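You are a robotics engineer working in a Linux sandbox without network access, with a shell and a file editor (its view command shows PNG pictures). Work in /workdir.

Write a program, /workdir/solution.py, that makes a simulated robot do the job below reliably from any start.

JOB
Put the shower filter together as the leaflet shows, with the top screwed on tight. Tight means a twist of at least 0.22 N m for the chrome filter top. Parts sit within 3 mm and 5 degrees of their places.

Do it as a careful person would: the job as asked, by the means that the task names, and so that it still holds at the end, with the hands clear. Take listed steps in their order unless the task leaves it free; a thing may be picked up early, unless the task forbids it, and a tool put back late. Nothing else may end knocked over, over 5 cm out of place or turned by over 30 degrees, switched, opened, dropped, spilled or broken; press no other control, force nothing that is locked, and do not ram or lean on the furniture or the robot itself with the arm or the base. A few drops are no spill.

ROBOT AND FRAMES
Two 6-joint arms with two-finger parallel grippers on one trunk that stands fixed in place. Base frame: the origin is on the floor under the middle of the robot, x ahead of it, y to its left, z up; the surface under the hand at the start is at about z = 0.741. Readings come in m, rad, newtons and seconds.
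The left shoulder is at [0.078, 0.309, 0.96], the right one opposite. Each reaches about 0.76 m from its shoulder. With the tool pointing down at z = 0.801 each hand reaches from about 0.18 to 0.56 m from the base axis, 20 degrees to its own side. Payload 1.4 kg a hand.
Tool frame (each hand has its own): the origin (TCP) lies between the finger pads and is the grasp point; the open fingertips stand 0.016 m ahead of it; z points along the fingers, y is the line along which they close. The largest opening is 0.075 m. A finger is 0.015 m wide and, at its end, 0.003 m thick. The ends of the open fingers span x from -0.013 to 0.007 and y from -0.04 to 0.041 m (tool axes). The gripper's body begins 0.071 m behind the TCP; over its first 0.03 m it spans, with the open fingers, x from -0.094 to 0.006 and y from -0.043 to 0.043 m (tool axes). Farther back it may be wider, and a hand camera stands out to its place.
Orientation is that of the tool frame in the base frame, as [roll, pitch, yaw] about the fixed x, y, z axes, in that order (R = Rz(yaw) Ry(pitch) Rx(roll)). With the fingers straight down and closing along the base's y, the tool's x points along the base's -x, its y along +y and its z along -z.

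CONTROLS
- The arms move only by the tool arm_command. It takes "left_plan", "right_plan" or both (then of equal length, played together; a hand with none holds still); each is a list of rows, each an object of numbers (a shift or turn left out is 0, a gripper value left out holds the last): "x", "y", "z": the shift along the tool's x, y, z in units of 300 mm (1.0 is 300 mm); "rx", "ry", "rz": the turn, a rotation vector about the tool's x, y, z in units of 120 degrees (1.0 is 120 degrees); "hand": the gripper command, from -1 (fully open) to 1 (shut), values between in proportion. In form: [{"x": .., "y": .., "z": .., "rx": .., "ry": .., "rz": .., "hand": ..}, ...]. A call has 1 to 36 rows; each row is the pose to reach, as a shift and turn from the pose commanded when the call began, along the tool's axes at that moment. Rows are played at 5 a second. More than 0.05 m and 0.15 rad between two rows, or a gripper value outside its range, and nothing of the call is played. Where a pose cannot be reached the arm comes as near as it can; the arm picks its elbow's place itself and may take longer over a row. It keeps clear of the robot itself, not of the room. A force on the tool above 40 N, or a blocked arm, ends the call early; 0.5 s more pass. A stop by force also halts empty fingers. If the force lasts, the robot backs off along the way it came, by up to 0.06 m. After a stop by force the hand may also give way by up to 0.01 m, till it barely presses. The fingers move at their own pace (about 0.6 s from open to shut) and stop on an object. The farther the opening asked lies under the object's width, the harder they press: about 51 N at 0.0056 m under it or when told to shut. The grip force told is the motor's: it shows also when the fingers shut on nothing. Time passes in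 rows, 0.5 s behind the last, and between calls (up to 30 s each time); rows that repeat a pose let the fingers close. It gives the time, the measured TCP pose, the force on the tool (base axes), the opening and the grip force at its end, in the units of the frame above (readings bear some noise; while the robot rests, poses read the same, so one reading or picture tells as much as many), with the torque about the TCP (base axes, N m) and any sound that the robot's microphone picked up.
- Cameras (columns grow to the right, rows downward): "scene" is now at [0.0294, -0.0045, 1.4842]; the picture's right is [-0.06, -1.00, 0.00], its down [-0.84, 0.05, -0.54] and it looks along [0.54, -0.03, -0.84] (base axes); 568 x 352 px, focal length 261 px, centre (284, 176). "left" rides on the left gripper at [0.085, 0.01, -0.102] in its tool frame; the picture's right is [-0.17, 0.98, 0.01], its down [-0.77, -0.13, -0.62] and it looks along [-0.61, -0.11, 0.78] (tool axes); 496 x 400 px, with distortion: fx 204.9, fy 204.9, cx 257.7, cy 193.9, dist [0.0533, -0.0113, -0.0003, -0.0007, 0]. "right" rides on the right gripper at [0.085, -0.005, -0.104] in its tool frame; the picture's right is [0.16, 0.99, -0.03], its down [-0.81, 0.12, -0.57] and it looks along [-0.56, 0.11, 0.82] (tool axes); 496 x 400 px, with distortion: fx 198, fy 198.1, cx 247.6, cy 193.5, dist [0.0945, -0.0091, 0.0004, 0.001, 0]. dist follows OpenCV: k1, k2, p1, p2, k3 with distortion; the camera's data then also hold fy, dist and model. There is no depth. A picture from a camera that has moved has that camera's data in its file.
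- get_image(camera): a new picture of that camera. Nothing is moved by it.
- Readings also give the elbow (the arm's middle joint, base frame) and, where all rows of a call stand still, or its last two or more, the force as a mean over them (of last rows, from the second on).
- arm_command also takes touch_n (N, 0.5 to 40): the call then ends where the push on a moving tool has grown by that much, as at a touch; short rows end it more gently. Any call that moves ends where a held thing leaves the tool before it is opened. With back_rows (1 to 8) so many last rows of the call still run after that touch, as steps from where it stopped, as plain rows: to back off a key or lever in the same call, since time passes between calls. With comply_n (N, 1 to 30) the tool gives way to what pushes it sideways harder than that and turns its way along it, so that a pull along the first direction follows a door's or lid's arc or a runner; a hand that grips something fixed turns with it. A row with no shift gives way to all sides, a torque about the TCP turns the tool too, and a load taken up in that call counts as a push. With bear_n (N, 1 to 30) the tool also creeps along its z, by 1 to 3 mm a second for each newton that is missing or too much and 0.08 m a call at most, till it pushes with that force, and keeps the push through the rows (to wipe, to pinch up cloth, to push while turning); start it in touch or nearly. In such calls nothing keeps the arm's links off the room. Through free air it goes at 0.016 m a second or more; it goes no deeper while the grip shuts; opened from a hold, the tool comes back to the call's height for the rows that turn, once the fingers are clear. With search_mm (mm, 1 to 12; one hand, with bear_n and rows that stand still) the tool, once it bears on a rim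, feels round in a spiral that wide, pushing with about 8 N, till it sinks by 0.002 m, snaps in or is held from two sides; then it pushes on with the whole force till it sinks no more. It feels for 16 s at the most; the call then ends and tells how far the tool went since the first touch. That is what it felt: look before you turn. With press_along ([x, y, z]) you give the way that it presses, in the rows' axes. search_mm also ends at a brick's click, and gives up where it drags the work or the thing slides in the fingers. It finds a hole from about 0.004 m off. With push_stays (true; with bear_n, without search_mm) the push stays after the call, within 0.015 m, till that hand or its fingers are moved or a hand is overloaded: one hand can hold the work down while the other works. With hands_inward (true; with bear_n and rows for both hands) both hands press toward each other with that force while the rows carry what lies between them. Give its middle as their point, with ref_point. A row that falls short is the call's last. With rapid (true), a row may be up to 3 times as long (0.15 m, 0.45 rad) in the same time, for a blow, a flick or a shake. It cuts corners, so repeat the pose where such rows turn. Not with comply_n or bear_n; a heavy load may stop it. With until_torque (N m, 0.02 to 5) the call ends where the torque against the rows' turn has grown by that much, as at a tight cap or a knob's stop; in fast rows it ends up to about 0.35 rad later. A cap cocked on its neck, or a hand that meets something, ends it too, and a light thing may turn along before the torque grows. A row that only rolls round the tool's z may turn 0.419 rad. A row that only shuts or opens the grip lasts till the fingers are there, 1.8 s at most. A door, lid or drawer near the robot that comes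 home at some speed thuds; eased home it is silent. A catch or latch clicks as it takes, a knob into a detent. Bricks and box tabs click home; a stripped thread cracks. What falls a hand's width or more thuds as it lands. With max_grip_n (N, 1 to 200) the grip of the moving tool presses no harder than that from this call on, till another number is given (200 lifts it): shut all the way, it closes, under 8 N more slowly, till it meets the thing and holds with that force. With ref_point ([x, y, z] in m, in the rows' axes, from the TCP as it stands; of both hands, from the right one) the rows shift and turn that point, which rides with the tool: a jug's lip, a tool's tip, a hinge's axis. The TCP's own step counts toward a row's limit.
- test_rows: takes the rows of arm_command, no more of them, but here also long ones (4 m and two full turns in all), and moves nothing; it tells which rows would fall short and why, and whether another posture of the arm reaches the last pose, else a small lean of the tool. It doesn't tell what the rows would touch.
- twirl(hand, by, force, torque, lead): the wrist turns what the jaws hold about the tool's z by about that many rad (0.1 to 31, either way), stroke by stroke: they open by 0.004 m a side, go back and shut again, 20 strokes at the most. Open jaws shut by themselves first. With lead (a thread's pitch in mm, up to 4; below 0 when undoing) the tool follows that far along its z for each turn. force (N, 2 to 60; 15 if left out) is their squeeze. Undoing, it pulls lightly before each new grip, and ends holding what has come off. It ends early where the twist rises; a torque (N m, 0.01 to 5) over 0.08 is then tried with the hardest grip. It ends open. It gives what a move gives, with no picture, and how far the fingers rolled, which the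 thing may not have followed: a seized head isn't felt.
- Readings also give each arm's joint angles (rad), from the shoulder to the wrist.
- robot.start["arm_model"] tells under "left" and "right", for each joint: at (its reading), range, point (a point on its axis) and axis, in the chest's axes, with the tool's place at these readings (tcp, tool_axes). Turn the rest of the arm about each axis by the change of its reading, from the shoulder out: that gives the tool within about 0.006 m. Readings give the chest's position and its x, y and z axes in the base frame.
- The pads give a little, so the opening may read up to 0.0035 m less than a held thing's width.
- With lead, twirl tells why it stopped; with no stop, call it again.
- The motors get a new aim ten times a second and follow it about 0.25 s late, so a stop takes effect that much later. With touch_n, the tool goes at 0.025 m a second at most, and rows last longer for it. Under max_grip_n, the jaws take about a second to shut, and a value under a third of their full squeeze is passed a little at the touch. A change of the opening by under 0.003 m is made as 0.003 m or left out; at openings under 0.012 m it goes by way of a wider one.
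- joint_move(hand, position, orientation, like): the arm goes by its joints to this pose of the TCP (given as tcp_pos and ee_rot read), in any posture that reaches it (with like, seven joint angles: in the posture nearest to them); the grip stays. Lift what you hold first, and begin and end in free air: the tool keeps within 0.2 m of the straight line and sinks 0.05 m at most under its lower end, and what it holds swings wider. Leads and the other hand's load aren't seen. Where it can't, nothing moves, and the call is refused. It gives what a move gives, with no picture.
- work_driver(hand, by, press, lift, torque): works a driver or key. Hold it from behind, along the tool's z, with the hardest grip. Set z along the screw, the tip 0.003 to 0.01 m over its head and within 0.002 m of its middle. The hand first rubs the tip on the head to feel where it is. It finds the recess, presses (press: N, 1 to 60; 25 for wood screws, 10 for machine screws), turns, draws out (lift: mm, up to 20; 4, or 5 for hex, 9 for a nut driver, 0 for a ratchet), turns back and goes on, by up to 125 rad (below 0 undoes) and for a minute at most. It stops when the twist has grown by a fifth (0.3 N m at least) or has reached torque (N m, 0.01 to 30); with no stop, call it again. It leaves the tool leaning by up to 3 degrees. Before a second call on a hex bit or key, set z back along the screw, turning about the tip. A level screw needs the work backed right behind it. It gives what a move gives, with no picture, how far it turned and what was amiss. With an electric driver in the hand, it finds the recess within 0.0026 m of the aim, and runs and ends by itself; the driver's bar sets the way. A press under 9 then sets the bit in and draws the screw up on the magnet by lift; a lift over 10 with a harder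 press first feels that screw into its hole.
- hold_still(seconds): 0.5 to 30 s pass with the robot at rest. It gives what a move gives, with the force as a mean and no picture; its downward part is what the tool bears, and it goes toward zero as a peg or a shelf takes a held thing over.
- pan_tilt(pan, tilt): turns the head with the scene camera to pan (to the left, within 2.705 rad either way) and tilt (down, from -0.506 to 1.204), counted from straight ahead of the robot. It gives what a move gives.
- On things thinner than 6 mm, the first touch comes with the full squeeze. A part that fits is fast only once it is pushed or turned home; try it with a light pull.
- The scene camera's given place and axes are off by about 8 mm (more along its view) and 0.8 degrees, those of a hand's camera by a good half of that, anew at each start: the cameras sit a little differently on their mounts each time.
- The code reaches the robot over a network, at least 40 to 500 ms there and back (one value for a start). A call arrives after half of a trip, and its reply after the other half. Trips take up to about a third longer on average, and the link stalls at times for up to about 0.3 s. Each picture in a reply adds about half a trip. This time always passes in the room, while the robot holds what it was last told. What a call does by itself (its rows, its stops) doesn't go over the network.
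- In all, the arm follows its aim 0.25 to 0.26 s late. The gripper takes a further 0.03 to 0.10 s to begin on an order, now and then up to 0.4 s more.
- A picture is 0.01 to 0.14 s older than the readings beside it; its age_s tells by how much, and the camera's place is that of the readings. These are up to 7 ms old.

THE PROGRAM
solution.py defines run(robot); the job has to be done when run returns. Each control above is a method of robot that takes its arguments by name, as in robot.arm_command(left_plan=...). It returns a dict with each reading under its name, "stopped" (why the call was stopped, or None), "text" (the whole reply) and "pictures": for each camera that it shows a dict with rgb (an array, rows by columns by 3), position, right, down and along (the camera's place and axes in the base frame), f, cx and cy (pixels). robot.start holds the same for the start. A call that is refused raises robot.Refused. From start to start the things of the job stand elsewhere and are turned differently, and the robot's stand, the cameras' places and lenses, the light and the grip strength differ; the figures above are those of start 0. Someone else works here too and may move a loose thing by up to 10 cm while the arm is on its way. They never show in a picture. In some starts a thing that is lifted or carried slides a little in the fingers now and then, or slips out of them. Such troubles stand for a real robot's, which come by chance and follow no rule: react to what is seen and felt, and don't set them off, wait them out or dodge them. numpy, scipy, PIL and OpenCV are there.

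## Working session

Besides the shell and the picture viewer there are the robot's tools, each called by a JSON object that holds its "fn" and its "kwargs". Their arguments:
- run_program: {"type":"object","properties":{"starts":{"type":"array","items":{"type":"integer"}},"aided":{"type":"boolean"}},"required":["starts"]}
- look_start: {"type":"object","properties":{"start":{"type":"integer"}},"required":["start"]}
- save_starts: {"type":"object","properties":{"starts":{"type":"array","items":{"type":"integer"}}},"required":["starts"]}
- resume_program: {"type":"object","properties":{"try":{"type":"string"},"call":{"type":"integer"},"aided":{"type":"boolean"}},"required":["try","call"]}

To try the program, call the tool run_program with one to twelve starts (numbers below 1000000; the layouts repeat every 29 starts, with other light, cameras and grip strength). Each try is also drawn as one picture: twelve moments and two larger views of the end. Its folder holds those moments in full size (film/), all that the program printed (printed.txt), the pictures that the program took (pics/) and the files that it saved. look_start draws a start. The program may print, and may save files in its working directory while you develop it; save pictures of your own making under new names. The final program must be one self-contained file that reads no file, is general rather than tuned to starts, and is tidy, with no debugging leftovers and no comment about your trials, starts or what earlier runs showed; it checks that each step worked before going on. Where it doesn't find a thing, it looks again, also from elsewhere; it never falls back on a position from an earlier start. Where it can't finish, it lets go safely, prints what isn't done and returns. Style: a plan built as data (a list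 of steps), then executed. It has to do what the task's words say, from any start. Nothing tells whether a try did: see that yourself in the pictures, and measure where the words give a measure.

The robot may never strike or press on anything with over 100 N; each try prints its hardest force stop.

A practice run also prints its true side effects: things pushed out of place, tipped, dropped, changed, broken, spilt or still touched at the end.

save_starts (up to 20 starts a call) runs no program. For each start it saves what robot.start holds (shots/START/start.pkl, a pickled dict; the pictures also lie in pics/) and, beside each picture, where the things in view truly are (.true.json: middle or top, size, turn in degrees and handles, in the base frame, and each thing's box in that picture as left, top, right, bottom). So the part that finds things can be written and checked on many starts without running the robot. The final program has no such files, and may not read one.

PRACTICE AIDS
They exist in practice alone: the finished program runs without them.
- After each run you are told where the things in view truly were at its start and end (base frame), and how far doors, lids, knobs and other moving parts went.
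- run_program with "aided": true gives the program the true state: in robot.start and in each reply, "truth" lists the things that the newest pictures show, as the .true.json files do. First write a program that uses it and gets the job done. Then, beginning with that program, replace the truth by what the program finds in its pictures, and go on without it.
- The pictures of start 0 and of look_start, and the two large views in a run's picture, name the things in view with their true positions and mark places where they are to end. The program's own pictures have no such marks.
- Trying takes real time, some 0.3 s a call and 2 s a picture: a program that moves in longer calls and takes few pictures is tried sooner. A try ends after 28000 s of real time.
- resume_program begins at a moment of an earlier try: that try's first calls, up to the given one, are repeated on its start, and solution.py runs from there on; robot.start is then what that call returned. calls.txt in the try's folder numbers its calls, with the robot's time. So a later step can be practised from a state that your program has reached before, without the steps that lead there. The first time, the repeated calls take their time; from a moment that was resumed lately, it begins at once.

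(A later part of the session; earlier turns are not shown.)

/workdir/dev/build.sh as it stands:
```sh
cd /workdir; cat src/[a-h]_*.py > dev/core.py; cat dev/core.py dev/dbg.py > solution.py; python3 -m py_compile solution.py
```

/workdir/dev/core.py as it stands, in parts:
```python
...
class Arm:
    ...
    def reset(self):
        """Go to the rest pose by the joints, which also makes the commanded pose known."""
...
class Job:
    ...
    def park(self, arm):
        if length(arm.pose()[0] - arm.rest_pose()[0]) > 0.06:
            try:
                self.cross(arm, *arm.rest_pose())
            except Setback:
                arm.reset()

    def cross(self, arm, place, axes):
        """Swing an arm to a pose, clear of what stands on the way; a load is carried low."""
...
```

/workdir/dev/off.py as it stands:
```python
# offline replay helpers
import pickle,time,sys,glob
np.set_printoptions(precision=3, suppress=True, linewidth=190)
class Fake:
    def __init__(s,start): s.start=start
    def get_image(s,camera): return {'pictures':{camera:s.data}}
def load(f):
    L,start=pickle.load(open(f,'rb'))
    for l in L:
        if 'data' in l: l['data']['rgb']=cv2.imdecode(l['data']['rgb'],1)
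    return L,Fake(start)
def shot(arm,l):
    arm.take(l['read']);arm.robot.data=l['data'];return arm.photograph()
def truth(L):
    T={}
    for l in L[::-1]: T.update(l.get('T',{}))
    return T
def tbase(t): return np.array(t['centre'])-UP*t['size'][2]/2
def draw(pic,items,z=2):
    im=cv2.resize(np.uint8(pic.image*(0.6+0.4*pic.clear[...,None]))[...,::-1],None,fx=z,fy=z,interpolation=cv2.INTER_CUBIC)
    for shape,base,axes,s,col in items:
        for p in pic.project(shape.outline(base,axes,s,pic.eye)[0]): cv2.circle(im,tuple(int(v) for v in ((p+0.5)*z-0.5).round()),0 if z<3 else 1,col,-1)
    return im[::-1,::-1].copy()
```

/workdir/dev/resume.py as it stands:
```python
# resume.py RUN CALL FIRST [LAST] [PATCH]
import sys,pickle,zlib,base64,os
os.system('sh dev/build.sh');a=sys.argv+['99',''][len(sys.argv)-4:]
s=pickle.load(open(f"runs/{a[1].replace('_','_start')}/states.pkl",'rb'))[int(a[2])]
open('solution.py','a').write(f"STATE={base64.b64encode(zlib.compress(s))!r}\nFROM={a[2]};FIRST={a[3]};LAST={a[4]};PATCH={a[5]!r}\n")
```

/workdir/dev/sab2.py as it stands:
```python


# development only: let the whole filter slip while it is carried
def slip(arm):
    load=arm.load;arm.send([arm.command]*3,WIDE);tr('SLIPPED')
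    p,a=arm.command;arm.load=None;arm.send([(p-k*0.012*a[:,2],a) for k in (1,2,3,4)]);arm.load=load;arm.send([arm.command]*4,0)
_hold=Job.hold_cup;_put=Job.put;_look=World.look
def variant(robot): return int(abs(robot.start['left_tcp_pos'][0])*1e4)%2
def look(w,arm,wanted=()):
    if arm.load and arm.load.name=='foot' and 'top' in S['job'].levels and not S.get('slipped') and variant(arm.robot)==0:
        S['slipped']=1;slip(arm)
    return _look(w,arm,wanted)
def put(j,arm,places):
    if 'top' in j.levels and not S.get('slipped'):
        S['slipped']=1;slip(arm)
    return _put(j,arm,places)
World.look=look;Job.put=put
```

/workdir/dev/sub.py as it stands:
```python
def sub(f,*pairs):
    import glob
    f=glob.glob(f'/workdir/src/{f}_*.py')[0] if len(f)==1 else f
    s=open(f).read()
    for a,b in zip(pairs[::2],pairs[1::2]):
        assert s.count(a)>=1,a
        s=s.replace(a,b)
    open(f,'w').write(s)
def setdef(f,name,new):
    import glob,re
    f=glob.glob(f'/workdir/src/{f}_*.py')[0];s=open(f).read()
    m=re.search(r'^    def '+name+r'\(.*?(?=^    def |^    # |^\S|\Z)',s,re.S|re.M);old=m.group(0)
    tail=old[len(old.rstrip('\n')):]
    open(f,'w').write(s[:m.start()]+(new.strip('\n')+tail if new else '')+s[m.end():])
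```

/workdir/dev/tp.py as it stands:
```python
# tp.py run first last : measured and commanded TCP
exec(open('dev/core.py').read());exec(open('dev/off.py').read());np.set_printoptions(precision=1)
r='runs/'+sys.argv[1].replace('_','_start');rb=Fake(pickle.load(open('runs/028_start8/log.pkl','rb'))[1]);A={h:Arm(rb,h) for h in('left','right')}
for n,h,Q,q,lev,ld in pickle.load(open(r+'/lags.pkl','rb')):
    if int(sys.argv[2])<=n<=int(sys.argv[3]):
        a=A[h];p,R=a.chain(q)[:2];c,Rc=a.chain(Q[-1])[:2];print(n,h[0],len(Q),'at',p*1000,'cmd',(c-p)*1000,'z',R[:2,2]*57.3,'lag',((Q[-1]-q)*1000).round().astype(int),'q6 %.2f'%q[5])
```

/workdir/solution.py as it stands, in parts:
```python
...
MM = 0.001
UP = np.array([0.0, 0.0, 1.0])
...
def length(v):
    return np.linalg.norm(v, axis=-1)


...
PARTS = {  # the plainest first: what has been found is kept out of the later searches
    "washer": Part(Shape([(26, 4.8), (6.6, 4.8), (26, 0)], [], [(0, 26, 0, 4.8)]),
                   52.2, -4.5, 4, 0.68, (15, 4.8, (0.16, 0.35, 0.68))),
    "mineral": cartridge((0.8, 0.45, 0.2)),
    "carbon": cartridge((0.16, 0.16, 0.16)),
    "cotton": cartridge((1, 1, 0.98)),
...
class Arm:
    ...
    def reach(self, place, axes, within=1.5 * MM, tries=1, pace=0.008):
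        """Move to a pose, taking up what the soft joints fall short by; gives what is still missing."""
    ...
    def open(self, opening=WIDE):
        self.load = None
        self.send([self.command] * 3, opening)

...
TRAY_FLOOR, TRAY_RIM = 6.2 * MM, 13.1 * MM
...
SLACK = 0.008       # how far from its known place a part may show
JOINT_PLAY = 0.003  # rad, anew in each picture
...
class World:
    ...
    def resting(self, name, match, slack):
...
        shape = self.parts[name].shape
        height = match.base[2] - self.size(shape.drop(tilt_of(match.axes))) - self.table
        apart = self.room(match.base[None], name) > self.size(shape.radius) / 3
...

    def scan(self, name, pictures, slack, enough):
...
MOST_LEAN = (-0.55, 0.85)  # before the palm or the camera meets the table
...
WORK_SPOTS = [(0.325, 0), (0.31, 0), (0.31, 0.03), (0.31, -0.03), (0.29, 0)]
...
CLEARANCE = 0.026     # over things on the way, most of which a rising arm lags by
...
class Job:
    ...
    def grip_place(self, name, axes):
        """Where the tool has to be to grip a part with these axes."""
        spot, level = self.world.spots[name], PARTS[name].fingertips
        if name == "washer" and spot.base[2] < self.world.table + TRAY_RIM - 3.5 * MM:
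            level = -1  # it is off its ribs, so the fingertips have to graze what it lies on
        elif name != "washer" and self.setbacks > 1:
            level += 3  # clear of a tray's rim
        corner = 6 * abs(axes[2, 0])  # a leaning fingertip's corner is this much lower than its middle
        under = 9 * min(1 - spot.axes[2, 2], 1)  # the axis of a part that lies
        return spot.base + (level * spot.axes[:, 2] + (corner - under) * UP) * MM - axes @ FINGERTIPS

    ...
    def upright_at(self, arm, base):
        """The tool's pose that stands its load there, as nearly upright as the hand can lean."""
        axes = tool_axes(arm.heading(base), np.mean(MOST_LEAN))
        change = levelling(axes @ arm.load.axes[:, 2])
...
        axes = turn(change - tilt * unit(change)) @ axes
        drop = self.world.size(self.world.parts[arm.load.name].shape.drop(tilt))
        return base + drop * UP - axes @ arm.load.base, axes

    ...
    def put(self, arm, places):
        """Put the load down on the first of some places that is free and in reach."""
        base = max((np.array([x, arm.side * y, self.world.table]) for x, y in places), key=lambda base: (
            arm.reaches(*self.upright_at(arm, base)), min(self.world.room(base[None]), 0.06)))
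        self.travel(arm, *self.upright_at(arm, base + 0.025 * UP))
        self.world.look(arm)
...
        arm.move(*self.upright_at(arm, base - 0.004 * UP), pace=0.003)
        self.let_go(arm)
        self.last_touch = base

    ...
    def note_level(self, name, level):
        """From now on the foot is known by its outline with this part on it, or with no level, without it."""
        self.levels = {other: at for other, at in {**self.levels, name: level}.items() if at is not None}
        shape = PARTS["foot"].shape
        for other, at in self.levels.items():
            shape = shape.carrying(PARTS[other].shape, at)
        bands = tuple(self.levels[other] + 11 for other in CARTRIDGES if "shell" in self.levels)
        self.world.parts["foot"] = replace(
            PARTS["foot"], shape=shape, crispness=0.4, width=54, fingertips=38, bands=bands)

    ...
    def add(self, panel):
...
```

```bash
cd /workdir && python3 - <<'EOF'
exec(open('/workdir/dev/sub.py').read())
sub('g','''        tilt = max(length(change) - np.ptp(MOST_LEAN) / 2, 0)
''','''        leeway = 0.2 if -arm.load.base @ arm.load.axes[:, 2] > 0.05 else 0  # a high grip can lean farther
        tilt = max(length(change) - np.ptp(MOST_LEAN) / 2 - leeway, 0)
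''','''SPARE_SPOTS = [(0.31, 0.15), (0.325, 0.11), (0.31, 0.2), (0.31, -0.15)]''','''SPARE_SPOTS = [(0.31, 0.15), (0.325, 0.11), (0.31, 0.2), (0.28, 0.2), (0.27, 0.26), (0.31, -0.15)]''',
'''        arm.reach(*self.upright_at(arm, base + 0.01 * UP))
''','''        arm.reach(*self.upright_at(arm, base + 0.01 * UP), 3 * MM, tries=3)
''')
sub('f','''        """Whether a match has the part on the table or a tray, and not inside another part."""
''','''        """Whether a match has the part in reach on the table or a tray, and not inside another part."""
''','''        return apart and abs(height - TRAY_FLOOR) < 0.012 + slack
''','''        near = min(length((match.base - arm.pivots[0])[:2]) for arm in self.arms) < ARM_REACH
        return apart and near and abs(height - TRAY_FLOOR) < 0.012 + slack
''','''SLACK = 0.008       # how far''','''ARM_REACH = 0.63    # over the table, from the shoulder
SLACK = 0.008       # how far''')
EOF
python3 - <<'EOF'
import json,glob,numpy as np
m=[];l=[]
for f in glob.glob('/workdir/shots/*/pics/000_scene.true.json'):
    for t in json.load(open(f))['things']:
        x,y,_=t['centre'];d=np.hypot(x-0.078,abs(y)-0.309)
        if 'leaflet' in t['name']: l.append((round(d,3),x,y))
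        elif 'tray' not in t['name']: m.append((round(d,3),t['name'],f.split('/')[3]))
print(sorted(m)[-4:],sorted(l)[:4])
EOF
python3 dev/resume.py 047_12 513 12 99 "job.last_touch=np.array([0.31,-0.09,0.76])"; cat dev/sab2.py >> solution.py; python3 -m py_compile solution.py
```

```text
[(np.float64(0.58), 'clear filter shell', '70'), (np.float64(0.587), 'mineral cartridge', '28'), (np.float64(0.599), 'clear filter shell', '19'), (np.float64(0.604), 'clear filter shell', '9')] [(np.float64(0.664), 0.719, 0.134), (np.float64(0.721), 0.734, -0.009)]
```

{"fn": "resume_program", "kwargs": {"try": "047_start12", "call": 513, "aided": true}}

```text
start 12: the program ran to its end; ended at 1737 s after 218 calls; force stops 0; side effects: none; picture: runs/050_start12/film.png
truly, at the start (base frame, m): chrome filter foot middle [0.51, 0.035, 0.786], turned 110.0 degrees; blue sealing washer middle [0.527, -0.143, 0.751], turned -73.0 degrees; cotton cartridge middle [0.513, 0.218, 0.752], turned -150.0 degrees; carbon cartridge middle [0.459, 0.12, 0.752], turned -132.0 degrees; mineral cartridge middle [0.539, 0.146, 0.752], turned -174.0 degrees; clear filter shell middle [0.635, -0.147, 0.774], turned 174.0 degrees; chrome filter top middle [0.62, -0.22, 0.76], turned -2.0 degrees; blue cartridge tray middle [0.485, 0.181, 0.742], turned -75.0 degrees
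truly, at the end (base frame, m): blue cartridge tray middle [0.485, 0.181, 0.742], turned -75.0 degrees; filter leaflet middle [0.756, 0.076, 0.865], turned -76.0 degrees; green filter tray middle [0.579, -0.189, 0.742], turned -84.0 degrees
stand the filter on the table: the foot slipped out of the fingers
stand the filter on the table: the foot slipped out of the fingers
stand the filter on the table: the foot is no longer where it was
stand the filter on the table: the foot is no longer where it was
stand the filter on the table: the foot is no longer where it was
stand the filter on the table: the foot is no longer where it was
stand the filter on the table: the foot is no longer where it was
stand the filter on the table: the foot is no longer where it was
not done
```

```bash
cd /workdir && cat runs/050_start12/trace.txt | cut -c1-200 | grep -v -E "look r s[01]" | head -50; python3 dev/tp.py 050_12 534 542; grep -o '"name": "filter leaflet"[^}]*' shots/*/pics/000_scene.true.json | head -3; ls shots/9/pics
```

```text
513 STEP stand the filter on the table clock 800 real 20
514 SLIPPED
516 SETBACK the foot slipped out of the fingers foo[319. -45. 734.] t34 y2.0
516 recover
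525 ident foot [310. -90.] 3 m67 [300.4 -43. 762.7] t87 T [315. -92. 764.] t90
525 lift foot
527 look r sta116 s0.960
529 reach [1.9 -0.6 2.6] [-1. -1.2 -1.8]
530 look r sta108 s0.960
532 reach [-1.1 1.4 -1.] [-2. -0. -2.6]
534 reach [-0.3 0.3 0.5] [-3.7 0.5 -2.3]
535 look r sta121 s0.960
538 shut 54.2 33.3
539 rise [-2.7 -2.3 18.1]
540 look r sta70 sta128 s0.960 L[-22. 0.5 69.2] op53.1 t74.9/T75
540 put
541 > stopped in row 4 (right hand): the held thing left the tool; the commanded pose is now the measured one
541 SETBACK the foot slipped out of the fingers foo[310. -98. 727.] t75 y2.0
541 recover
549 ident foot [297.8 -42.8] 3 m16 [283.1 -137.5 769.] t93 T [298. -143. 764.] t90
551 look r sta42 s0.960
553 look r sta104 s0.960
555 look r sta40 s0.960
558 look l sta52 s0.960
560 look l sta56 s0.960
562 look l sta43 s0.960
564 look l sta68 s0.960
566 look l sta48 s0.960
568 look l sta51 s0.960
571 look r sta53 s0.960
573 look r sta62 s0.960
575 look r sta41 s0.960
575 inspect foot
577 look r sta14 sta35 s0.960
577 SETBACK the foot is no longer where it was foo[298. -143. 731.] t90 y6.0
577 recover
583 look l s0.960
585 look l s0.960
587 look l s0.960
587 ident foot [370.2 245.2] 3 m34 [371. 270.1 756.7] t44 T [298. -143. 764.] t90
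589 look l sta49 s0.960
591 look l sta49 s0.960
593 look l sta42 s0.960
596 look r sta42 s0.960
598 look r sta106 s0.960
600 look r sta37 s0.960
602 look r sta51 s0.960
604 look r sta62 s0.960
606 look r sta43 s0.960
609 look l sta62 s0.960
534 r 2 at [ 311.6 -112.8  773.7] cmd [-3.8  0.7 -2.2] z [-0.5 44.4] lag [  9   2  12 -15   6  13] q6 -1.11
536 r 5 at [ 310.8 -111.8  773.9] cmd [-3.  -0.3 -2.4] z [-0.7 44.4] lag [  5   3  11 -15   6  11] q6 -1.11
537 r 2 at [ 310.8 -111.8  773.9] cmd [-3.  -0.3 -2.4] z [-0.7 44.4] lag [  5   3  11 -15   6  11] q6 -1.11
538 r 2 at [ 311.  -111.6  774. ] cmd [-3.2 -0.5 -2.5] z [-0.6 44.5] lag [  5   2  11 -11   7   1] q6 -1.10
539 r 6 at [ 308.2 -114.   792.1] cmd [8.3 4.3 8.9] z [-1.  44.3] lag [  4 -22 -12  -5  -1   0] q6 -1.10
542 r 2 at [ 309.9 -117.5  841.2] cmd [0. 0. 0.] z [-2.  41.9] lag [0 0 0 0 0 0] q6 -1.02
shots/4/pics/000_scene.true.json:"name": "filter leaflet", "centre": [0.719, 0.134, 0.876], "size": [0.409, 0.188, 0.258], "yaw": -88.0, "tilt": 0, "foot_top_z": [0.747, 1.005], "box": [285, 95, 413, 198]
shots/54/pics/000_scene.true.json:"name": "filter leaflet", "centre": [0.734, -0.009, 0.864], "size": [0.388, 0.178, 0.245], "yaw": -99.0, "tilt": 0, "foot_top_z": [0.741, 0.986], "box": [218, 47, 346, 146]
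000_left.json
000_left.png
000_left.true.json
000_right.json
000_right.png
000_right.true.json
000_scene.json
000_scene.png
000_scene.true.json
```

View /workdir/runs/050_start12/film.png

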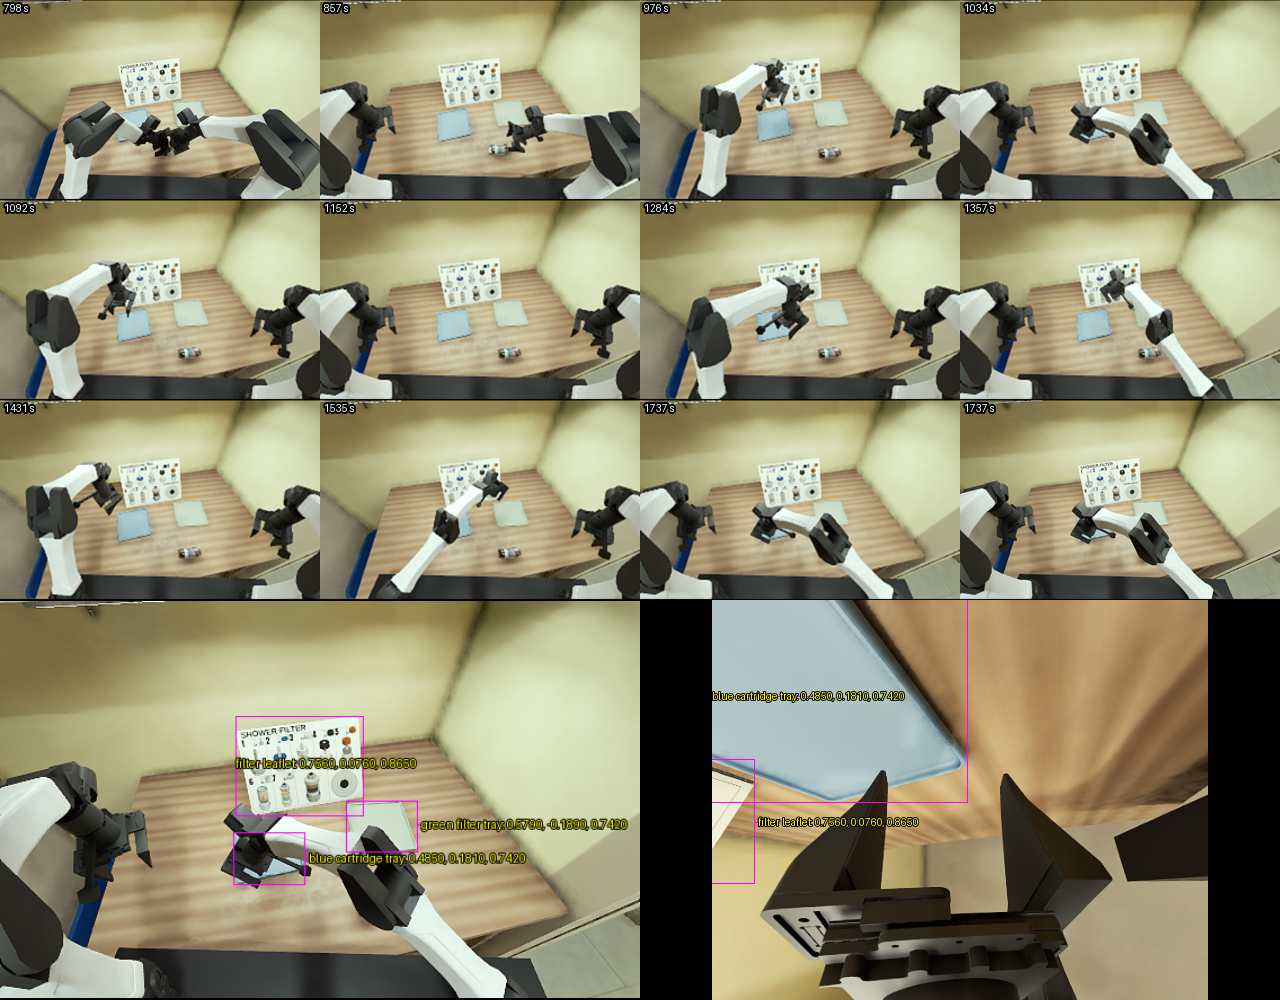

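```bash
cd /workdir && python3 - <<'EOF'
exec(open('/workdir/dev/sub.py').read())
sub('g','spot, level = self.world.spots[name], PARTS[name].fingertips','spot, level = self.world.spots[name], self.world.parts[name].fingertips','width=54, fingertips=38','width=54, fingertips=46')
sub('f','ARM_REACH = 0.63 ','ARM_REACH = 0.64 ')
EOF
python3 dev/resume.py 047_12 513 12 99 "job.last_touch=np.array([0.31,-0.09,0.76])"; cat dev/sab2.py >> solution.py; python3 -m py_compile solution.py
```

```text
(no output)
```

{"fn": "resume_program", "kwargs": {"try": "047_start12", "call": 513, "aided": true}}

```text
start 12: the program ran to its end; ended at 936 s after 44 calls; force stops 0; side effects: none; picture: runs/051_start12/film.png
truly, at the start (base frame, m): chrome filter foot middle [0.51, 0.035, 0.786], turned 110.0 degrees; blue sealing washer middle [0.527, -0.143, 0.751], turned -73.0 degrees; cotton cartridge middle [0.513, 0.218, 0.752], turned -150.0 degrees; carbon cartridge middle [0.459, 0.12, 0.752], turned -132.0 degrees; mineral cartridge middle [0.539, 0.146, 0.752], turned -174.0 degrees; clear filter shell middle [0.635, -0.147, 0.774], turned 174.0 degrees; chrome filter top middle [0.62, -0.22, 0.76], turned -2.0 degrees; blue cartridge tray middle [0.485, 0.181, 0.742], turned -75.0 degrees
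truly, at the end (base frame, m): chrome filter foot middle [0.325, -0.199, 0.786], turned -68.0 degrees; blue sealing washer middle [0.324, -0.198, 0.757], turned 157.0 degrees; cotton cartridge middle [0.324, -0.199, 0.77], turned 21.0 degrees; carbon cartridge middle [0.324, -0.199, 0.79], turned 21.0 degrees; mineral cartridge middle [0.325, -0.198, 0.811], turned -9.0 degrees; clear filter shell middle [0.324, -0.199, 0.792], turned 13.0 degrees; chrome filter top middle [0.325, -0.199, 0.837], turned -79.0 degrees; blue cartridge tray middle [0.485, 0.181, 0.742], turned -75.0 degrees; green filter tray middle [0.579, -0.189, 0.742], turned -84.0 degrees
stand the filter on the table: the foot slipped out of the fingers
stand the filter on the table: the filter had fallen over
```

```bash
cd /workdir && cat runs/051_start12/trace.txt | cut -c1-200 | grep -v -E "look r s[01]" | head -50; sed -n 1,400p src/g_job.py | grep -n "PARTS\[" 
```

```text
513 STEP stand the filter on the table clock 800 real 20
514 SLIPPED
516 SETBACK the foot slipped out of the fingers foo[319. -45. 734.] t34 y2.0
516 recover
525 ident foot [310. -90.] 3 m60 [297.6 -42.1 762.5] t89 T [312. -92. 765.] t91
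525 lift foot
527 look r sta109 s0.960
528 reach [-2.6 -1. -0.7] [-2.2 -0.8 -4.6]
529 look r sta119 s0.960
531 reach [-0.2 0.6 0.5] [-2.4 -0.3 -4.1]
532 reach [-0.3 -0.3 -0.5] [-2.6 -0.5 -4.5]
533 look r sta119 s0.960
536 shut 50.5 36.1
537 rise [-7.2 -7.5 13.6]
538 look r sta120 sta120 s0.960 L[-34. 0.9 45.6] op50.5 t88.3/T89
538 put
540 look r sta122 sta122 s0.960 L[-34. 0.8 45.8] op50.5 t4.4/T5
543 reach [2.2 0.8 6.4] [-0.9 -2.9 12.8]
546 SETBACK the filter had fallen over
546 recover
554 ident foot [310. -200.] 3 m120 [310.9 -202.9 738.6] t0 T [325. -199. 786.] t0
554 inspect foot
556 look r sta106 s0.960
556 level top 87.0 seat 92.0 top[0. 0. 84.] t0 y-79.0 foo[325. -199. 735.] t0 y-68.0
556 STEP take the hands away clock 931 real 354
557 END was[-1. 1. 19.] t0 y157.0 min[0. 1. 66.] t0 y-9.0 car[-1. 0. 45.] t0 y21.0 cot[-1. 0. 24.] t0 y21.0 foo[325. -199. 735.] t0 y-68.0 top[0. 0. 84.] t0 y-79.0 she[-1. 0. 24.] t0 y13.0 scale 0.960
286:        below = [level + PARTS[other].shape.height for other, level in self.levels.items() if other != name]
294:        shape = PARTS["foot"].shape
296:            shape = shape.carrying(PARTS[other].shape, at)
299:            PARTS["foot"], shape=shape, crispness=0.4, width=54, fingertips=46, bands=bands)
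310:        merits = picture.merit(PARTS[name], self.on_rod(expected), UPRIGHT, self.world.scale,
384:            return self.on_rod(self.levels["top"] + PARTS["top"].fingertips) - axes @ FINGERTIPS
391:        self.grip(arm, PARTS["top"].width, 200)
```

```bash
cd /workdir && python3 dev/tp.py 051_12 538 550; cat dev/tp.py
```

```text
539 r 27 at [ 329.6 -189.8  797. ] cmd [-9.2 -6.1 15.6] z [-30.5 -10.7] lag [ -6   1 -13  86   5   2] q6 0.04
541 r 4 at [ 328.  -190.6  791.4] cmd [-7.6 -5.2  2.2] z [-31.3 -11. ] lag [-5 20 -4 41  6  2] q6 0.04
542 r 3 at [ 316.7 -196.5  790.9] cmd [-2.3 -3.6  8.3] z [-33.1 -11.6] lag [ -5 -14   5  27   8   0] q6 0.04
543 r 2 at [ 318.5 -196.5  791.3] cmd [-0.8 -3.  13.7] z [-32.9 -11.5] lag [ -4 -15 -14  51   8  -1] q6 0.03
544 r 4 at [ 319.7 -195.3  790.6] cmd [-0.2 -3.5  5.8] z [-32.7 -11.4] lag [ -6   9 -23  41   9  -3] q6 0.04
545 r 2 at [ 319.9 -194.7  790.7] cmd [-0.2 -0.6 -0.1] z [-32.6 -11.3] lag [-1  0  2  0  1  1] q6 0.04
546 r 3 at [ 319.5 -195.1  790.4] cmd [ 0.2 -0.2  0.2] z [-32.8 -11.4] lag [-1 -3  3 -3  0  1] q6 0.04
547 r 2 at [ 318.8 -195.   790.3] cmd [ 0.7 -0.1  0.1] z [-32.9 -11.4] lag [ 0  0 -2  0  1  0] q6 0.04
548 r 3 at [ 318.8 -195.   790.3] cmd [ 0.7 -0.1  0.1] z [-32.9 -11.4] lag [ 0  0 -2  0  1  0] q6 0.04
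549 r 23 at [ 310.4 -187.3  904.2] cmd [ 0.  -0.5  0.3] z [19.3 -5.8] lag [  5 -12  12 -11  12   8] q6 0.88
# tp.py run first last : measured and commanded TCP
exec(open('dev/core.py').read());exec(open('dev/off.py').read());np.set_printoptions(precision=1)
r='runs/'+sys.argv[1].replace('_','_start');rb=Fake(pickle.load(open('runs/028_start8/log.pkl','rb'))[1]);A={h:Arm(rb,h) for h in('left','right')}
for n,h,Q,q,lev,ld in pickle.load(open(r+'/lags.pkl','rb')):
    if int(sys.argv[2])<=n<=int(sys.argv[3]):
        a=A[h];p,R=a.chain(q)[:2];c,Rc=a.chain(Q[-1])[:2];print(n,h[0],len(Q),'at',p*1000,'cmd',(c-p)*1000,'z',R[:2,2]*57.3,'lag',((Q[-1]-q)*1000).round().astype(int),'q6 %.2f'%q[5])
```

```bash
cd /workdir && cat runs/04[4-7]_*/trace.txt | grep SETBACK | sed -E 's/^[0-9]+ //; s/ [a-z]{3}\[.*//' | sort | uniq -c | sort -rn | head -30; python3 - <<'EOF'
exec(open('/workdir/dev/sub.py').read())
sub('g','''            except Setback:
                arm.reset()
''','''            except Setback:
                arm.reset()
                raise
''')
EOF
```

```text
     50 SETBACK the right fingers didn't get the hold they should
     25 SETBACK the foot slipped out of the fingers
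     14 SETBACK the foot doesn't stand
     11 SETBACK the filter had fallen over
     10 SETBACK the foot is no longer where it was
      7 SETBACK the left fingers didn't get the hold they should
      2 SETBACK the mineral slipped out of the fingers
      2 SETBACK the cotton is no longer where it was
      2 SETBACK the carbon is no longer where it was
      2 SETBACK something is in the way of the left fingers
      1 SETBACK the shell won't go on
      1 SETBACK the shell is no longer where it was
      1 SETBACK the mineral is no longer where it was
      1 SETBACK stopped in row 2 (right hand): the force on the tool passed its limit at 40 N (the readings are from after the stop); the commanded pose is now the measured one
```

View /workdir/runs/047_start16/film.png

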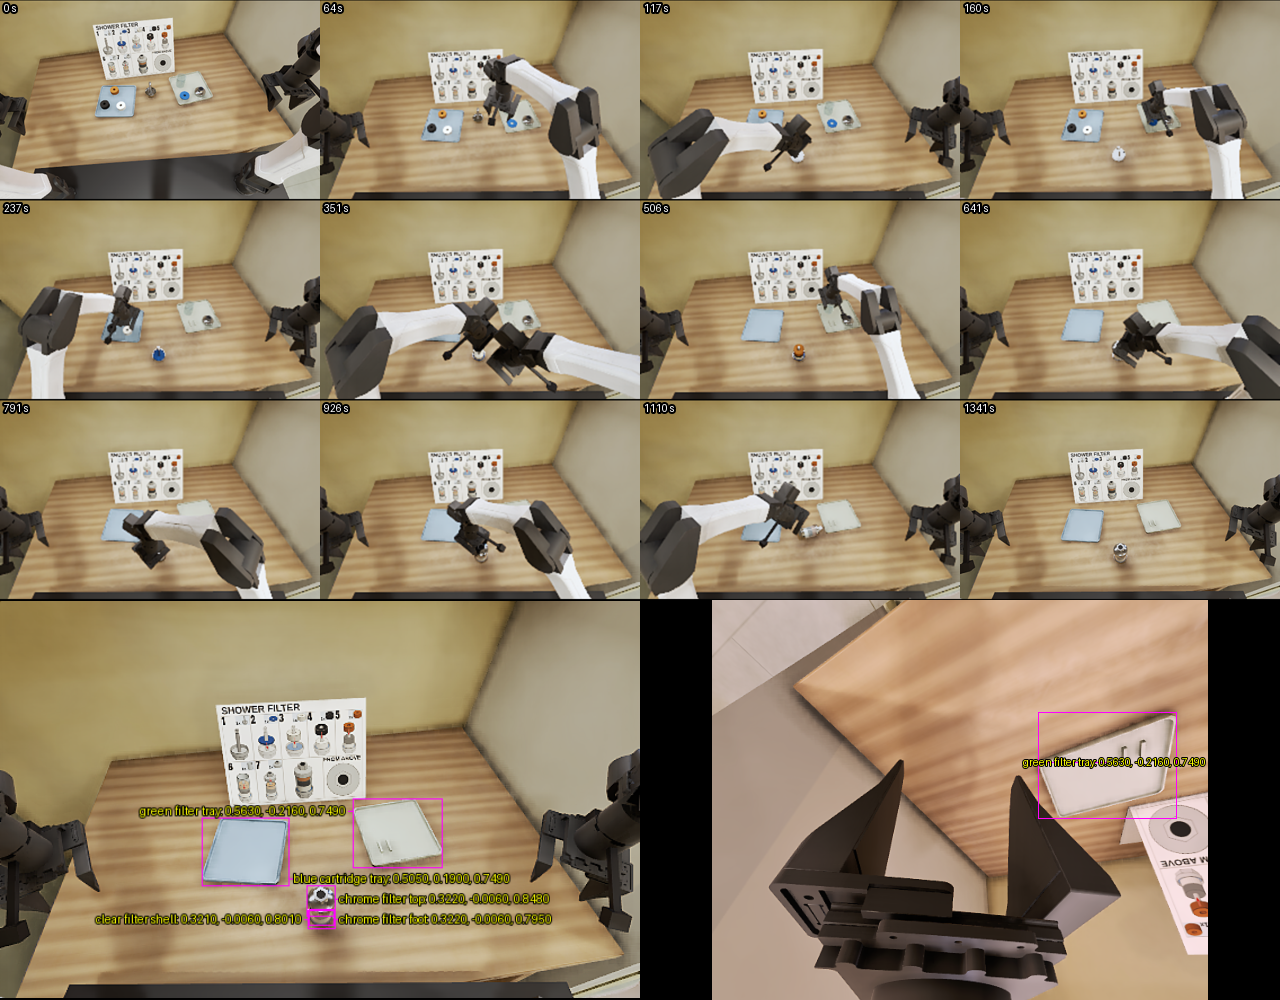

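```bash
cd /workdir && awk '/STEP stand the filter/{f=1} f' runs/047_start16/trace.txt | cut -c1-200 | head -20; cat src/[a-h]_*.py > solution.py; python3 -m py_compile solution.py; python3 - <<'EOF'
import ast,re
s=open('/workdir/solution.py').read();t=ast.parse(s)
names=set()
for n in ast.walk(t):
    if isinstance(n,(ast.FunctionDef,ast.ClassDef)): names.add(n.name)
for n in t.body:
    if isinstance(n,ast.Assign):
        for x in ast.walk(n.targets[0]):
            if isinstance(x,ast.Name): names.add(x.id)
    if isinstance(n,(ast.Import,ast.ImportFrom)):
        for a in n.names: names.add(a.asname or a.name)
print([n for n in names if len(re.findall(r'\b'+n+r'\b',s))<2], max(map(len,s.split('\n'))), s.count('\n'))
EOF
cp solution.py dev/final_v1.py
```

```text
561 STEP stand the filter on the table clock 1304 real 3441
561 put
564 look r sta72 sta113 s0.995 L[25.5 2.6 99.7] op58.8 t5.0/T6
565 reach [6.3 6.2 6.1] [5.3 5.3 1.2]
568 inspect foot
570 look r sta107 s0.995
570 SETBACK the foot is no longer where it was foo[322. -6. 743.] t0 y-74.0
570 recover
572 inspect foot
574 look r sta107 s0.995
574 level top 86.0 seat 92.0 top[0. 0. 86.] t0 y153.0 foo[322. -6. 743.] t0 y-74.0
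574 STEP take the hands away clock 1334 real 3596
575 END was[0. -1. 19.] t0 y84.0 min[-1. 0. 68.] t0 y16.0 car[0. 0. 46.] t0 y118.0 cot[-1. 0. 24.] t0 y-75.0 foo[322. -6. 743.] t0 y-74.0 top[0. 0. 86.] t0 y153.0 she[-1. 0. 24.] t0 y-80.0 scale 0.995
[] 120 1548
```

{"fn": "run_program", "kwargs": {"starts": [1015,1016,1017,1018,1019,1020,1021,1022,1023,1024,1037,1038]}}

```text
start 1015: the program ran to its end; ended at 905 s after 493 calls; force stops 0; side effects: none; picture: runs/052_start1015/film.png
truly, at the start (base frame, m): chrome filter foot middle [0.483, -0.078, 0.792], turned -14.0 degrees; blue sealing washer middle [0.426, -0.225, 0.756], turned 79.0 degrees; mineral cartridge middle [0.532, 0.115, 0.757], turned 45.0 degrees; cotton cartridge middle [0.569, 0.185, 0.757], turned -63.0 degrees; carbon cartridge middle [0.591, 0.098, 0.757], turned -172.0 degrees; clear filter shell middle [0.531, -0.222, 0.779], turned 162.0 degrees; chrome filter top middle [0.423, -0.32, 0.765], turned -21.0 degrees; green filter tray middle [0.468, -0.271, 0.747], turned -90.0 degrees
truly, at the end (base frame, m): chrome filter foot middle [0.323, -0.001, 0.792], turned -116.0 degrees; mineral cartridge middle [0.322, -0.001, 0.775], turned -101.0 degrees; cotton cartridge middle [0.322, -0.001, 0.796], turned 142.0 degrees; carbon cartridge middle [0.322, -0.001, 0.817], turned 35.0 degrees; clear filter shell middle [0.322, -0.001, 0.797], turned 76.0 degrees; chrome filter top middle [0.323, -0.001, 0.843], turned -39.0 degrees; green filter tray middle [0.468, -0.271, 0.747], turned -90.0 degrees
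The filter is together and its top is tight.

start 1016: the program ran to its end; ended at 862 s after 534 calls; force stops 0; side effects: none; picture: runs/052_start1016/film.png
truly, at the start (base frame, m): chrome filter foot middle [0.506, 0.047, 0.791], turned 20.0 degrees; blue sealing washer middle [0.44, -0.167, 0.751], turned -58.0 degrees; cotton cartridge middle [0.476, 0.162, 0.753], turned 87.0 degrees; carbon cartridge middle [0.543, 0.197, 0.753], turned -45.0 degrees; mineral cartridge middle [0.451, 0.218, 0.753], turned 73.0 degrees; clear filter shell middle [0.515, -0.147, 0.777], turned 133.0 degrees; chrome filter top middle [0.431, -0.253, 0.761], turned 65.0 degrees; blue cartridge tray middle [0.512, 0.212, 0.742], turned -78.0 degrees; green filter tray middle [0.485, -0.207, 0.742], turned -82.0 degrees
truly, at the end (base frame, m): chrome filter foot middle [0.332, 0.003, 0.791], turned -164.0 degrees; cotton cartridge middle [0.332, 0.003, 0.773], turned -84.0 degrees; carbon cartridge middle [0.331, 0.003, 0.795], turned 114.0 degrees; mineral cartridge middle [0.331, 0.003, 0.818], turned -130.0 degrees; clear filter shell middle [0.332, 0.002, 0.796], turned -1.0 degrees; chrome filter top middle [0.332, 0.003, 0.846], turned 135.0 degrees; green filter tray middle [0.484, -0.207, 0.742], turned -82.0 degrees; blue cartridge tray middle [0.512, 0.212, 0.742], turned -78.0 degrees
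The filter is together and its top is tight.

start 1017: the program ran to its end; ended at 1079 s after 557 calls; force stops 0; side effects: none; picture: runs/052_start1017/film.png
truly, at the start (base frame, m): chrome filter foot middle [0.407, -0.02, 0.788], turned -165.0 degrees; blue sealing washer middle [0.409, -0.213, 0.753], turned 55.0 degrees; carbon cartridge middle [0.574, 0.082, 0.754], turned 78.0 degrees; mineral cartridge middle [0.494, 0.116, 0.754], turned 173.0 degrees; cotton cartridge middle [0.518, 0.057, 0.754], turned -115.0 degrees; clear filter shell middle [0.475, -0.343, 0.775], turned 22.0 degrees; chrome filter top middle [0.378, -0.29, 0.761], turned 121.0 degrees; green filter tray middle [0.435, -0.268, 0.744], turned -106.0 degrees; blue cartridge tray middle [0.544, 0.125, 0.744], turned -83.0 degrees; filter leaflet middle [0.724, -0.151, 0.867], turned -105.0 degrees
truly, at the end (base frame, m): chrome filter foot middle [0.323, 0.001, 0.788], turned 39.0 degrees; carbon cartridge middle [0.322, 0.002, 0.771], turned -135.0 degrees; mineral cartridge middle [0.322, 0.001, 0.792], turned -48.0 degrees; cotton cartridge middle [0.323, 0.002, 0.812], turned 58.0 degrees; clear filter shell middle [0.322, 0.002, 0.793], turned -89.0 degrees; chrome filter top middle [0.323, 0.001, 0.837], turned 3.0 degrees; green filter tray middle [0.435, -0.268, 0.744], turned -106.0 degrees
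put on the second cartridge: the mineral slipped out of the fingers
The filter is together and its top is tight.

start 1018: the program ran to its end; ended at 928 s after 543 calls; force stops 0; side effects: none; picture: runs/052_start1018/film.png
truly, at the start (base frame, m): chrome filter foot middle [0.461, 0.029, 0.799], turned 6.0 degrees; blue sealing washer middle [0.527, -0.159, 0.761], turned 86.0 degrees; carbon cartridge middle [0.544, 0.235, 0.763], turned -12.0 degrees; mineral cartridge middle [0.432, 0.272, 0.763], turned -157.0 degrees; cotton cartridge middle [0.522, 0.305, 0.763], turned -135.0 degrees; clear filter shell middle [0.541, -0.256, 0.786], turned -176.0 degrees; chrome filter top middle [0.631, -0.244, 0.771], turned 128.0 degrees; blue cartridge tray middle [0.494, 0.239, 0.752], turned -73.0 degrees; green filter tray middle [0.572, -0.197, 0.752], turned -78.0 degrees
truly, at the end (base frame, m): chrome filter foot middle [0.337, -0.001, 0.799], turned -120.0 degrees; carbon cartridge middle [0.337, -0.001, 0.782], turned -157.0 degrees; mineral cartridge middle [0.337, -0.001, 0.804], turned 43.0 degrees; cotton cartridge middle [0.337, -0.001, 0.826], turned 62.0 degrees; clear filter shell middle [0.337, -0.002, 0.805], turned 107.0 degrees; chrome filter top middle [0.337, -0.001, 0.853], turned -103.0 degrees; blue cartridge tray middle [0.494, 0.239, 0.752], turned -73.0 degrees; green filter tray middle [0.572, -0.197, 0.752], turned -78.0 degrees
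put on the top: the right fingers didn't get the hold they should
put on the top: the right fingers didn't get the hold they should
The filter is together and its top is tight.

start 1019: the program ran to its end; ended at 888 s after 518 calls; force stops 0; side effects: none; picture: runs/052_start1019/film.png
truly, at the start (base frame, m): chrome filter foot middle [0.436, 0.085, 0.798], turned 76.0 degrees; blue sealing washer middle [0.435, -0.03, 0.762], turned -51.0 degrees; mineral cartridge middle [0.421, 0.274, 0.763], turned 37.0 degrees; cotton cartridge middle [0.386, 0.363, 0.763], turned 149.0 degrees; carbon cartridge middle [0.488, 0.348, 0.763], turned 176.0 degrees; clear filter shell middle [0.503, -0.032, 0.785], turned 115.0 degrees; chrome filter top middle [0.551, -0.097, 0.771], turned -16.0 degrees; blue cartridge tray middle [0.431, 0.333, 0.753], turned -64.0 degrees; green filter tray middle [0.491, -0.063, 0.753], turned -73.0 degrees; filter leaflet middle [0.719, 0.134, 0.876], turned -88.0 degrees
truly, at the end (base frame, m): chrome filter foot middle [0.329, 0.0, 0.798], turned -70.0 degrees; mineral cartridge middle [0.328, 0.0, 0.781], turned -134.0 degrees; cotton cartridge middle [0.328, 0.0, 0.802], turned -38.0 degrees; carbon cartridge middle [0.328, 0.0, 0.823], turned -7.0 degrees; clear filter shell middle [0.328, 0.0, 0.803], turned 3.0 degrees; chrome filter top middle [0.329, 0.0, 0.849], turned -129.0 degrees; blue cartridge tray middle [0.431, 0.333, 0.753], turned -64.0 degrees
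The filter is together and its top is tight.

start 1020: the program ran to its end; ended at 975 s after 529 calls; force stops 0; side effects: none; picture: runs/052_start1020/film.png
truly, at the start (base frame, m): chrome filter foot middle [0.461, -0.041, 0.802], turned 144.0 degrees; blue sealing washer middle [0.478, -0.175, 0.762], turned -119.0 degrees; mineral cartridge middle [0.49, 0.131, 0.764], turned 82.0 degrees; cotton cartridge middle [0.569, 0.12, 0.764], turned -80.0 degrees; carbon cartridge middle [0.577, 0.193, 0.764], turned -118.0 degrees; clear filter shell middle [0.581, -0.208, 0.788], turned 82.0 degrees; chrome filter top middle [0.47, -0.27, 0.772], turned 117.0 degrees; green filter tray middle [0.525, -0.232, 0.753], turned -95.0 degrees
truly, at the end (base frame, m): chrome filter foot middle [0.318, 0.001, 0.802], turned -17.0 degrees; mineral cartridge middle [0.318, 0.002, 0.783], turned -67.0 degrees; cotton cartridge middle [0.318, 0.002, 0.806], turned 116.0 degrees; carbon cartridge middle [0.318, 0.001, 0.829], turned 83.0 degrees; clear filter shell middle [0.317, 0.001, 0.807], turned -2.0 degrees; chrome filter top middle [0.318, 0.001, 0.857], turned 69.0 degrees; green filter tray middle [0.525, -0.232, 0.753], turned -95.0 degrees; blue cartridge tray middle [0.535, 0.186, 0.753], turned -92.0 degrees
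stand the foot where both hands reach it: the foot is no longer where it was
The filter is together and its top is tight.

start 1021: the program ran to its end; ended at 1012 s after 533 calls; force stops 0; side effects: none; picture: runs/052_start1021/film.png
truly, at the start (base frame, m): chrome filter foot middle [0.43, -0.014, 0.786], turned -143.0 degrees; blue sealing washer middle [0.453, -0.177, 0.751], turned -64.0 degrees; mineral cartridge middle [0.459, 0.173, 0.751], turned -120.0 degrees; cotton cartridge middle [0.544, 0.156, 0.751], turned -134.0 degrees; carbon cartridge middle [0.452, 0.103, 0.751], turned 24.0 degrees; clear filter shell middle [0.539, -0.159, 0.773], turned -168.0 degrees; chrome filter top middle [0.466, -0.271, 0.759], turned 52.0 degrees; green filter tray middle [0.5, -0.229, 0.741], turned -89.0 degrees; blue cartridge tray middle [0.493, 0.171, 0.741], turned -82.0 degrees
truly, at the end (base frame, m): chrome filter foot middle [0.32, -0.008, 0.786], turned 124.0 degrees; mineral cartridge middle [0.32, -0.008, 0.769], turned 103.0 degrees; cotton cartridge middle [0.32, -0.008, 0.79], turned 89.0 degrees; carbon cartridge middle [0.32, -0.008, 0.811], turned -105.0 degrees; clear filter shell middle [0.319, -0.008, 0.791], turned 117.0 degrees; chrome filter top middle [0.32, -0.008, 0.837], turned -150.0 degrees; green filter tray middle [0.5, -0.229, 0.741], turned -89.0 degrees; blue cartridge tray middle [0.493, 0.171, 0.741], turned -82.0 degrees
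The filter is together and its top is tight.

start 1022: the program ran to its end; ended at 975 s after 498 calls; force stops 0; side effects: none; picture: runs/052_start1022/film.png
truly, at the start (base frame, m): chrome filter foot middle [0.466, 0.031, 0.799], turned 20.0 degrees; blue sealing washer middle [0.524, -0.093, 0.758], turned 81.0 degrees; carbon cartridge middle [0.554, 0.265, 0.76], turned -65.0 degrees; mineral cartridge middle [0.571, 0.207, 0.76], turned 34.0 degrees; cotton cartridge middle [0.503, 0.203, 0.76], turned -79.0 degrees; clear filter shell middle [0.598, -0.195, 0.784], turned -164.0 degrees; chrome filter top middle [0.519, -0.193, 0.769], turned 45.0 degrees; blue cartridge tray middle [0.559, 0.247, 0.749], turned -91.0 degrees
truly, at the end (base frame, m): chrome filter foot middle [0.331, -0.003, 0.799], turned -108.0 degrees; carbon cartridge middle [0.331, -0.003, 0.78], turned 172.0 degrees; mineral cartridge middle [0.331, -0.003, 0.803], turned -118.0 degrees; cotton cartridge middle [0.331, -0.003, 0.827], turned 132.0 degrees; clear filter shell middle [0.331, -0.003, 0.804], turned 120.0 degrees; chrome filter top middle [0.331, -0.003, 0.855], turned -18.0 degrees; blue cartridge tray middle [0.559, 0.247, 0.749], turned -91.0 degrees
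The filter is together and its top is tight.

start 1023: the program ran to its end; ended at 831 s after 505 calls; force stops 0; side effects: none; picture: runs/052_start1023/film.png
truly, at the start (base frame, m): chrome filter foot middle [0.425, -0.063, 0.787], turned -137.0 degrees; blue sealing washer middle [0.464, -0.221, 0.749], turned 77.0 degrees; carbon cartridge middle [0.618, 0.212, 0.751], turned 146.0 degrees; mineral cartridge middle [0.531, 0.196, 0.751], turned -127.0 degrees; cotton cartridge middle [0.557, 0.095, 0.751], turned -48.0 degrees; clear filter shell middle [0.567, -0.256, 0.774], turned -145.0 degrees; chrome filter top middle [0.443, -0.311, 0.759], turned -72.0 degrees; green filter tray middle [0.496, -0.281, 0.74], turned -103.0 degrees; blue cartridge tray middle [0.588, 0.139, 0.74], turned -87.0 degrees
truly, at the end (base frame, m): chrome filter foot middle [0.334, 0.001, 0.787], turned 100.0 degrees; carbon cartridge middle [0.334, 0.001, 0.77], turned -28.0 degrees; mineral cartridge middle [0.334, 0.0, 0.792], turned 63.0 degrees; cotton cartridge middle [0.334, 0.0, 0.814], turned 147.0 degrees; clear filter shell middle [0.334, 0.0, 0.793], turned 116.0 degrees; chrome filter top middle [0.334, 0.001, 0.841], turned -114.0 degrees; green filter tray middle [0.496, -0.281, 0.74], turned -103.0 degrees
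The filter is together and its top is tight.

start 1024: the program ran to its end; ended at 862 s after 477 calls; force stops 0; side effects: none; picture: runs/052_start1024/film.png
truly, at the start (base frame, m): chrome filter foot middle [0.509, 0.121, 0.796], turned -102.0 degrees; blue sealing washer middle [0.496, -0.026, 0.762], turned 78.0 degrees; cotton cartridge middle [0.503, 0.393, 0.762], turned 72.0 degrees; carbon cartridge middle [0.504, 0.281, 0.762], turned -71.0 degrees; mineral cartridge middle [0.547, 0.317, 0.762], turned 33.0 degrees; clear filter shell middle [0.597, 0.001, 0.784], turned 133.0 degrees; chrome filter top middle [0.557, -0.093, 0.77], turned 104.0 degrees; blue cartridge tray middle [0.488, 0.343, 0.753], turned -83.0 degrees
truly, at the end (base frame, m): chrome filter foot middle [0.338, -0.003, 0.796], turned 107.0 degrees; cotton cartridge middle [0.338, -0.003, 0.78], turned -114.0 degrees; carbon cartridge middle [0.338, -0.002, 0.8], turned 108.0 degrees; mineral cartridge middle [0.338, -0.003, 0.821], turned -140.0 degrees; clear filter shell middle [0.338, -0.002, 0.801], turned -11.0 degrees; chrome filter top middle [0.338, -0.003, 0.846], turned 115.0 degrees; blue cartridge tray middle [0.488, 0.343, 0.753], turned -83.0 degrees
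The filter is together and its top is tight.

start 1037: the program ran to its end; ended at 1222 s after 650 calls; force stops 0; side effects: none; picture: runs/052_start1037/film.png
truly, at the start (base frame, m): chrome filter foot middle [0.539, 0.029, 0.785], turned 175.0 degrees; blue sealing washer middle [0.493, -0.109, 0.747], turned 66.0 degrees; mineral cartridge middle [0.524, 0.219, 0.749], turned 99.0 degrees; cotton cartridge middle [0.449, 0.207, 0.749], turned 37.0 degrees; carbon cartridge middle [0.572, 0.189, 0.749], turned 160.0 degrees; clear filter shell middle [0.562, -0.091, 0.771], turned 103.0 degrees; chrome filter top middle [0.492, -0.196, 0.756], turned 20.0 degrees
truly, at the end (base frame, m): chrome filter foot middle [0.317, 0.008, 0.785], turned 41.0 degrees; mineral cartridge middle [0.316, 0.008, 0.767], turned -54.0 degrees; cotton cartridge middle [0.316, 0.008, 0.789], turned -150.0 degrees; carbon cartridge middle [0.316, 0.008, 0.81], turned 8.0 degrees; clear filter shell middle [0.316, 0.008, 0.79], turned 14.0 degrees; chrome filter top middle [0.317, 0.008, 0.837], turned 61.0 degrees; blue cartridge tray middle [0.514, 0.251, 0.738], turned -91.0 degrees; green filter tray middle [0.542, -0.155, 0.738], turned -83.0 degrees
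put on the second cartridge: the cotton slipped out of the fingers
put on the second cartridge: the cotton slipped out of the fingers
put on the second cartridge: the cotton is no longer where it was
put on the second cartridge: the cotton is no longer where it was
The filter is together and its top is tight.

start 1038: the program ran to its end; ended at 1020 s after 542 calls; force stops 0; side effects: none; picture: runs/052_start1038/film.png
truly, at the start (base frame, m): chrome filter foot middle [0.43, -0.023, 0.789], turned 30.0 degrees; blue sealing washer middle [0.48, -0.18, 0.753], turned 89.0 degrees; carbon cartridge middle [0.558, 0.181, 0.754], turned -54.0 degrees; mineral cartridge middle [0.495, 0.233, 0.754], turned 54.0 degrees; cotton cartridge middle [0.523, 0.104, 0.754], turned 45.0 degrees; clear filter shell middle [0.562, -0.221, 0.776], turned 16.0 degrees; chrome filter top middle [0.453, -0.251, 0.762], turned -127.0 degrees; green filter tray middle [0.513, -0.235, 0.744], turned -101.0 degrees
truly, at the end (base frame, m): chrome filter foot middle [0.325, 0.004, 0.789], turned -100.0 degrees; carbon cartridge middle [0.325, 0.005, 0.772], turned 179.0 degrees; mineral cartridge middle [0.324, 0.005, 0.793], turned -79.0 degrees; cotton cartridge middle [0.325, 0.005, 0.814], turned -89.0 degrees; clear filter shell middle [0.324, 0.004, 0.794], turned -53.0 degrees; chrome filter top middle [0.325, 0.004, 0.84], turned -53.0 degrees; green filter tray middle [0.512, -0.235, 0.744], turned -101.0 degrees; blue cartridge tray middle [0.525, 0.167, 0.744], turned -110.0 degrees
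stand the foot where both hands reach it: the foot slipped out of the fingers
tighten the top: the foot slipped out of the fingers
The filter is together and its top is tight.
```

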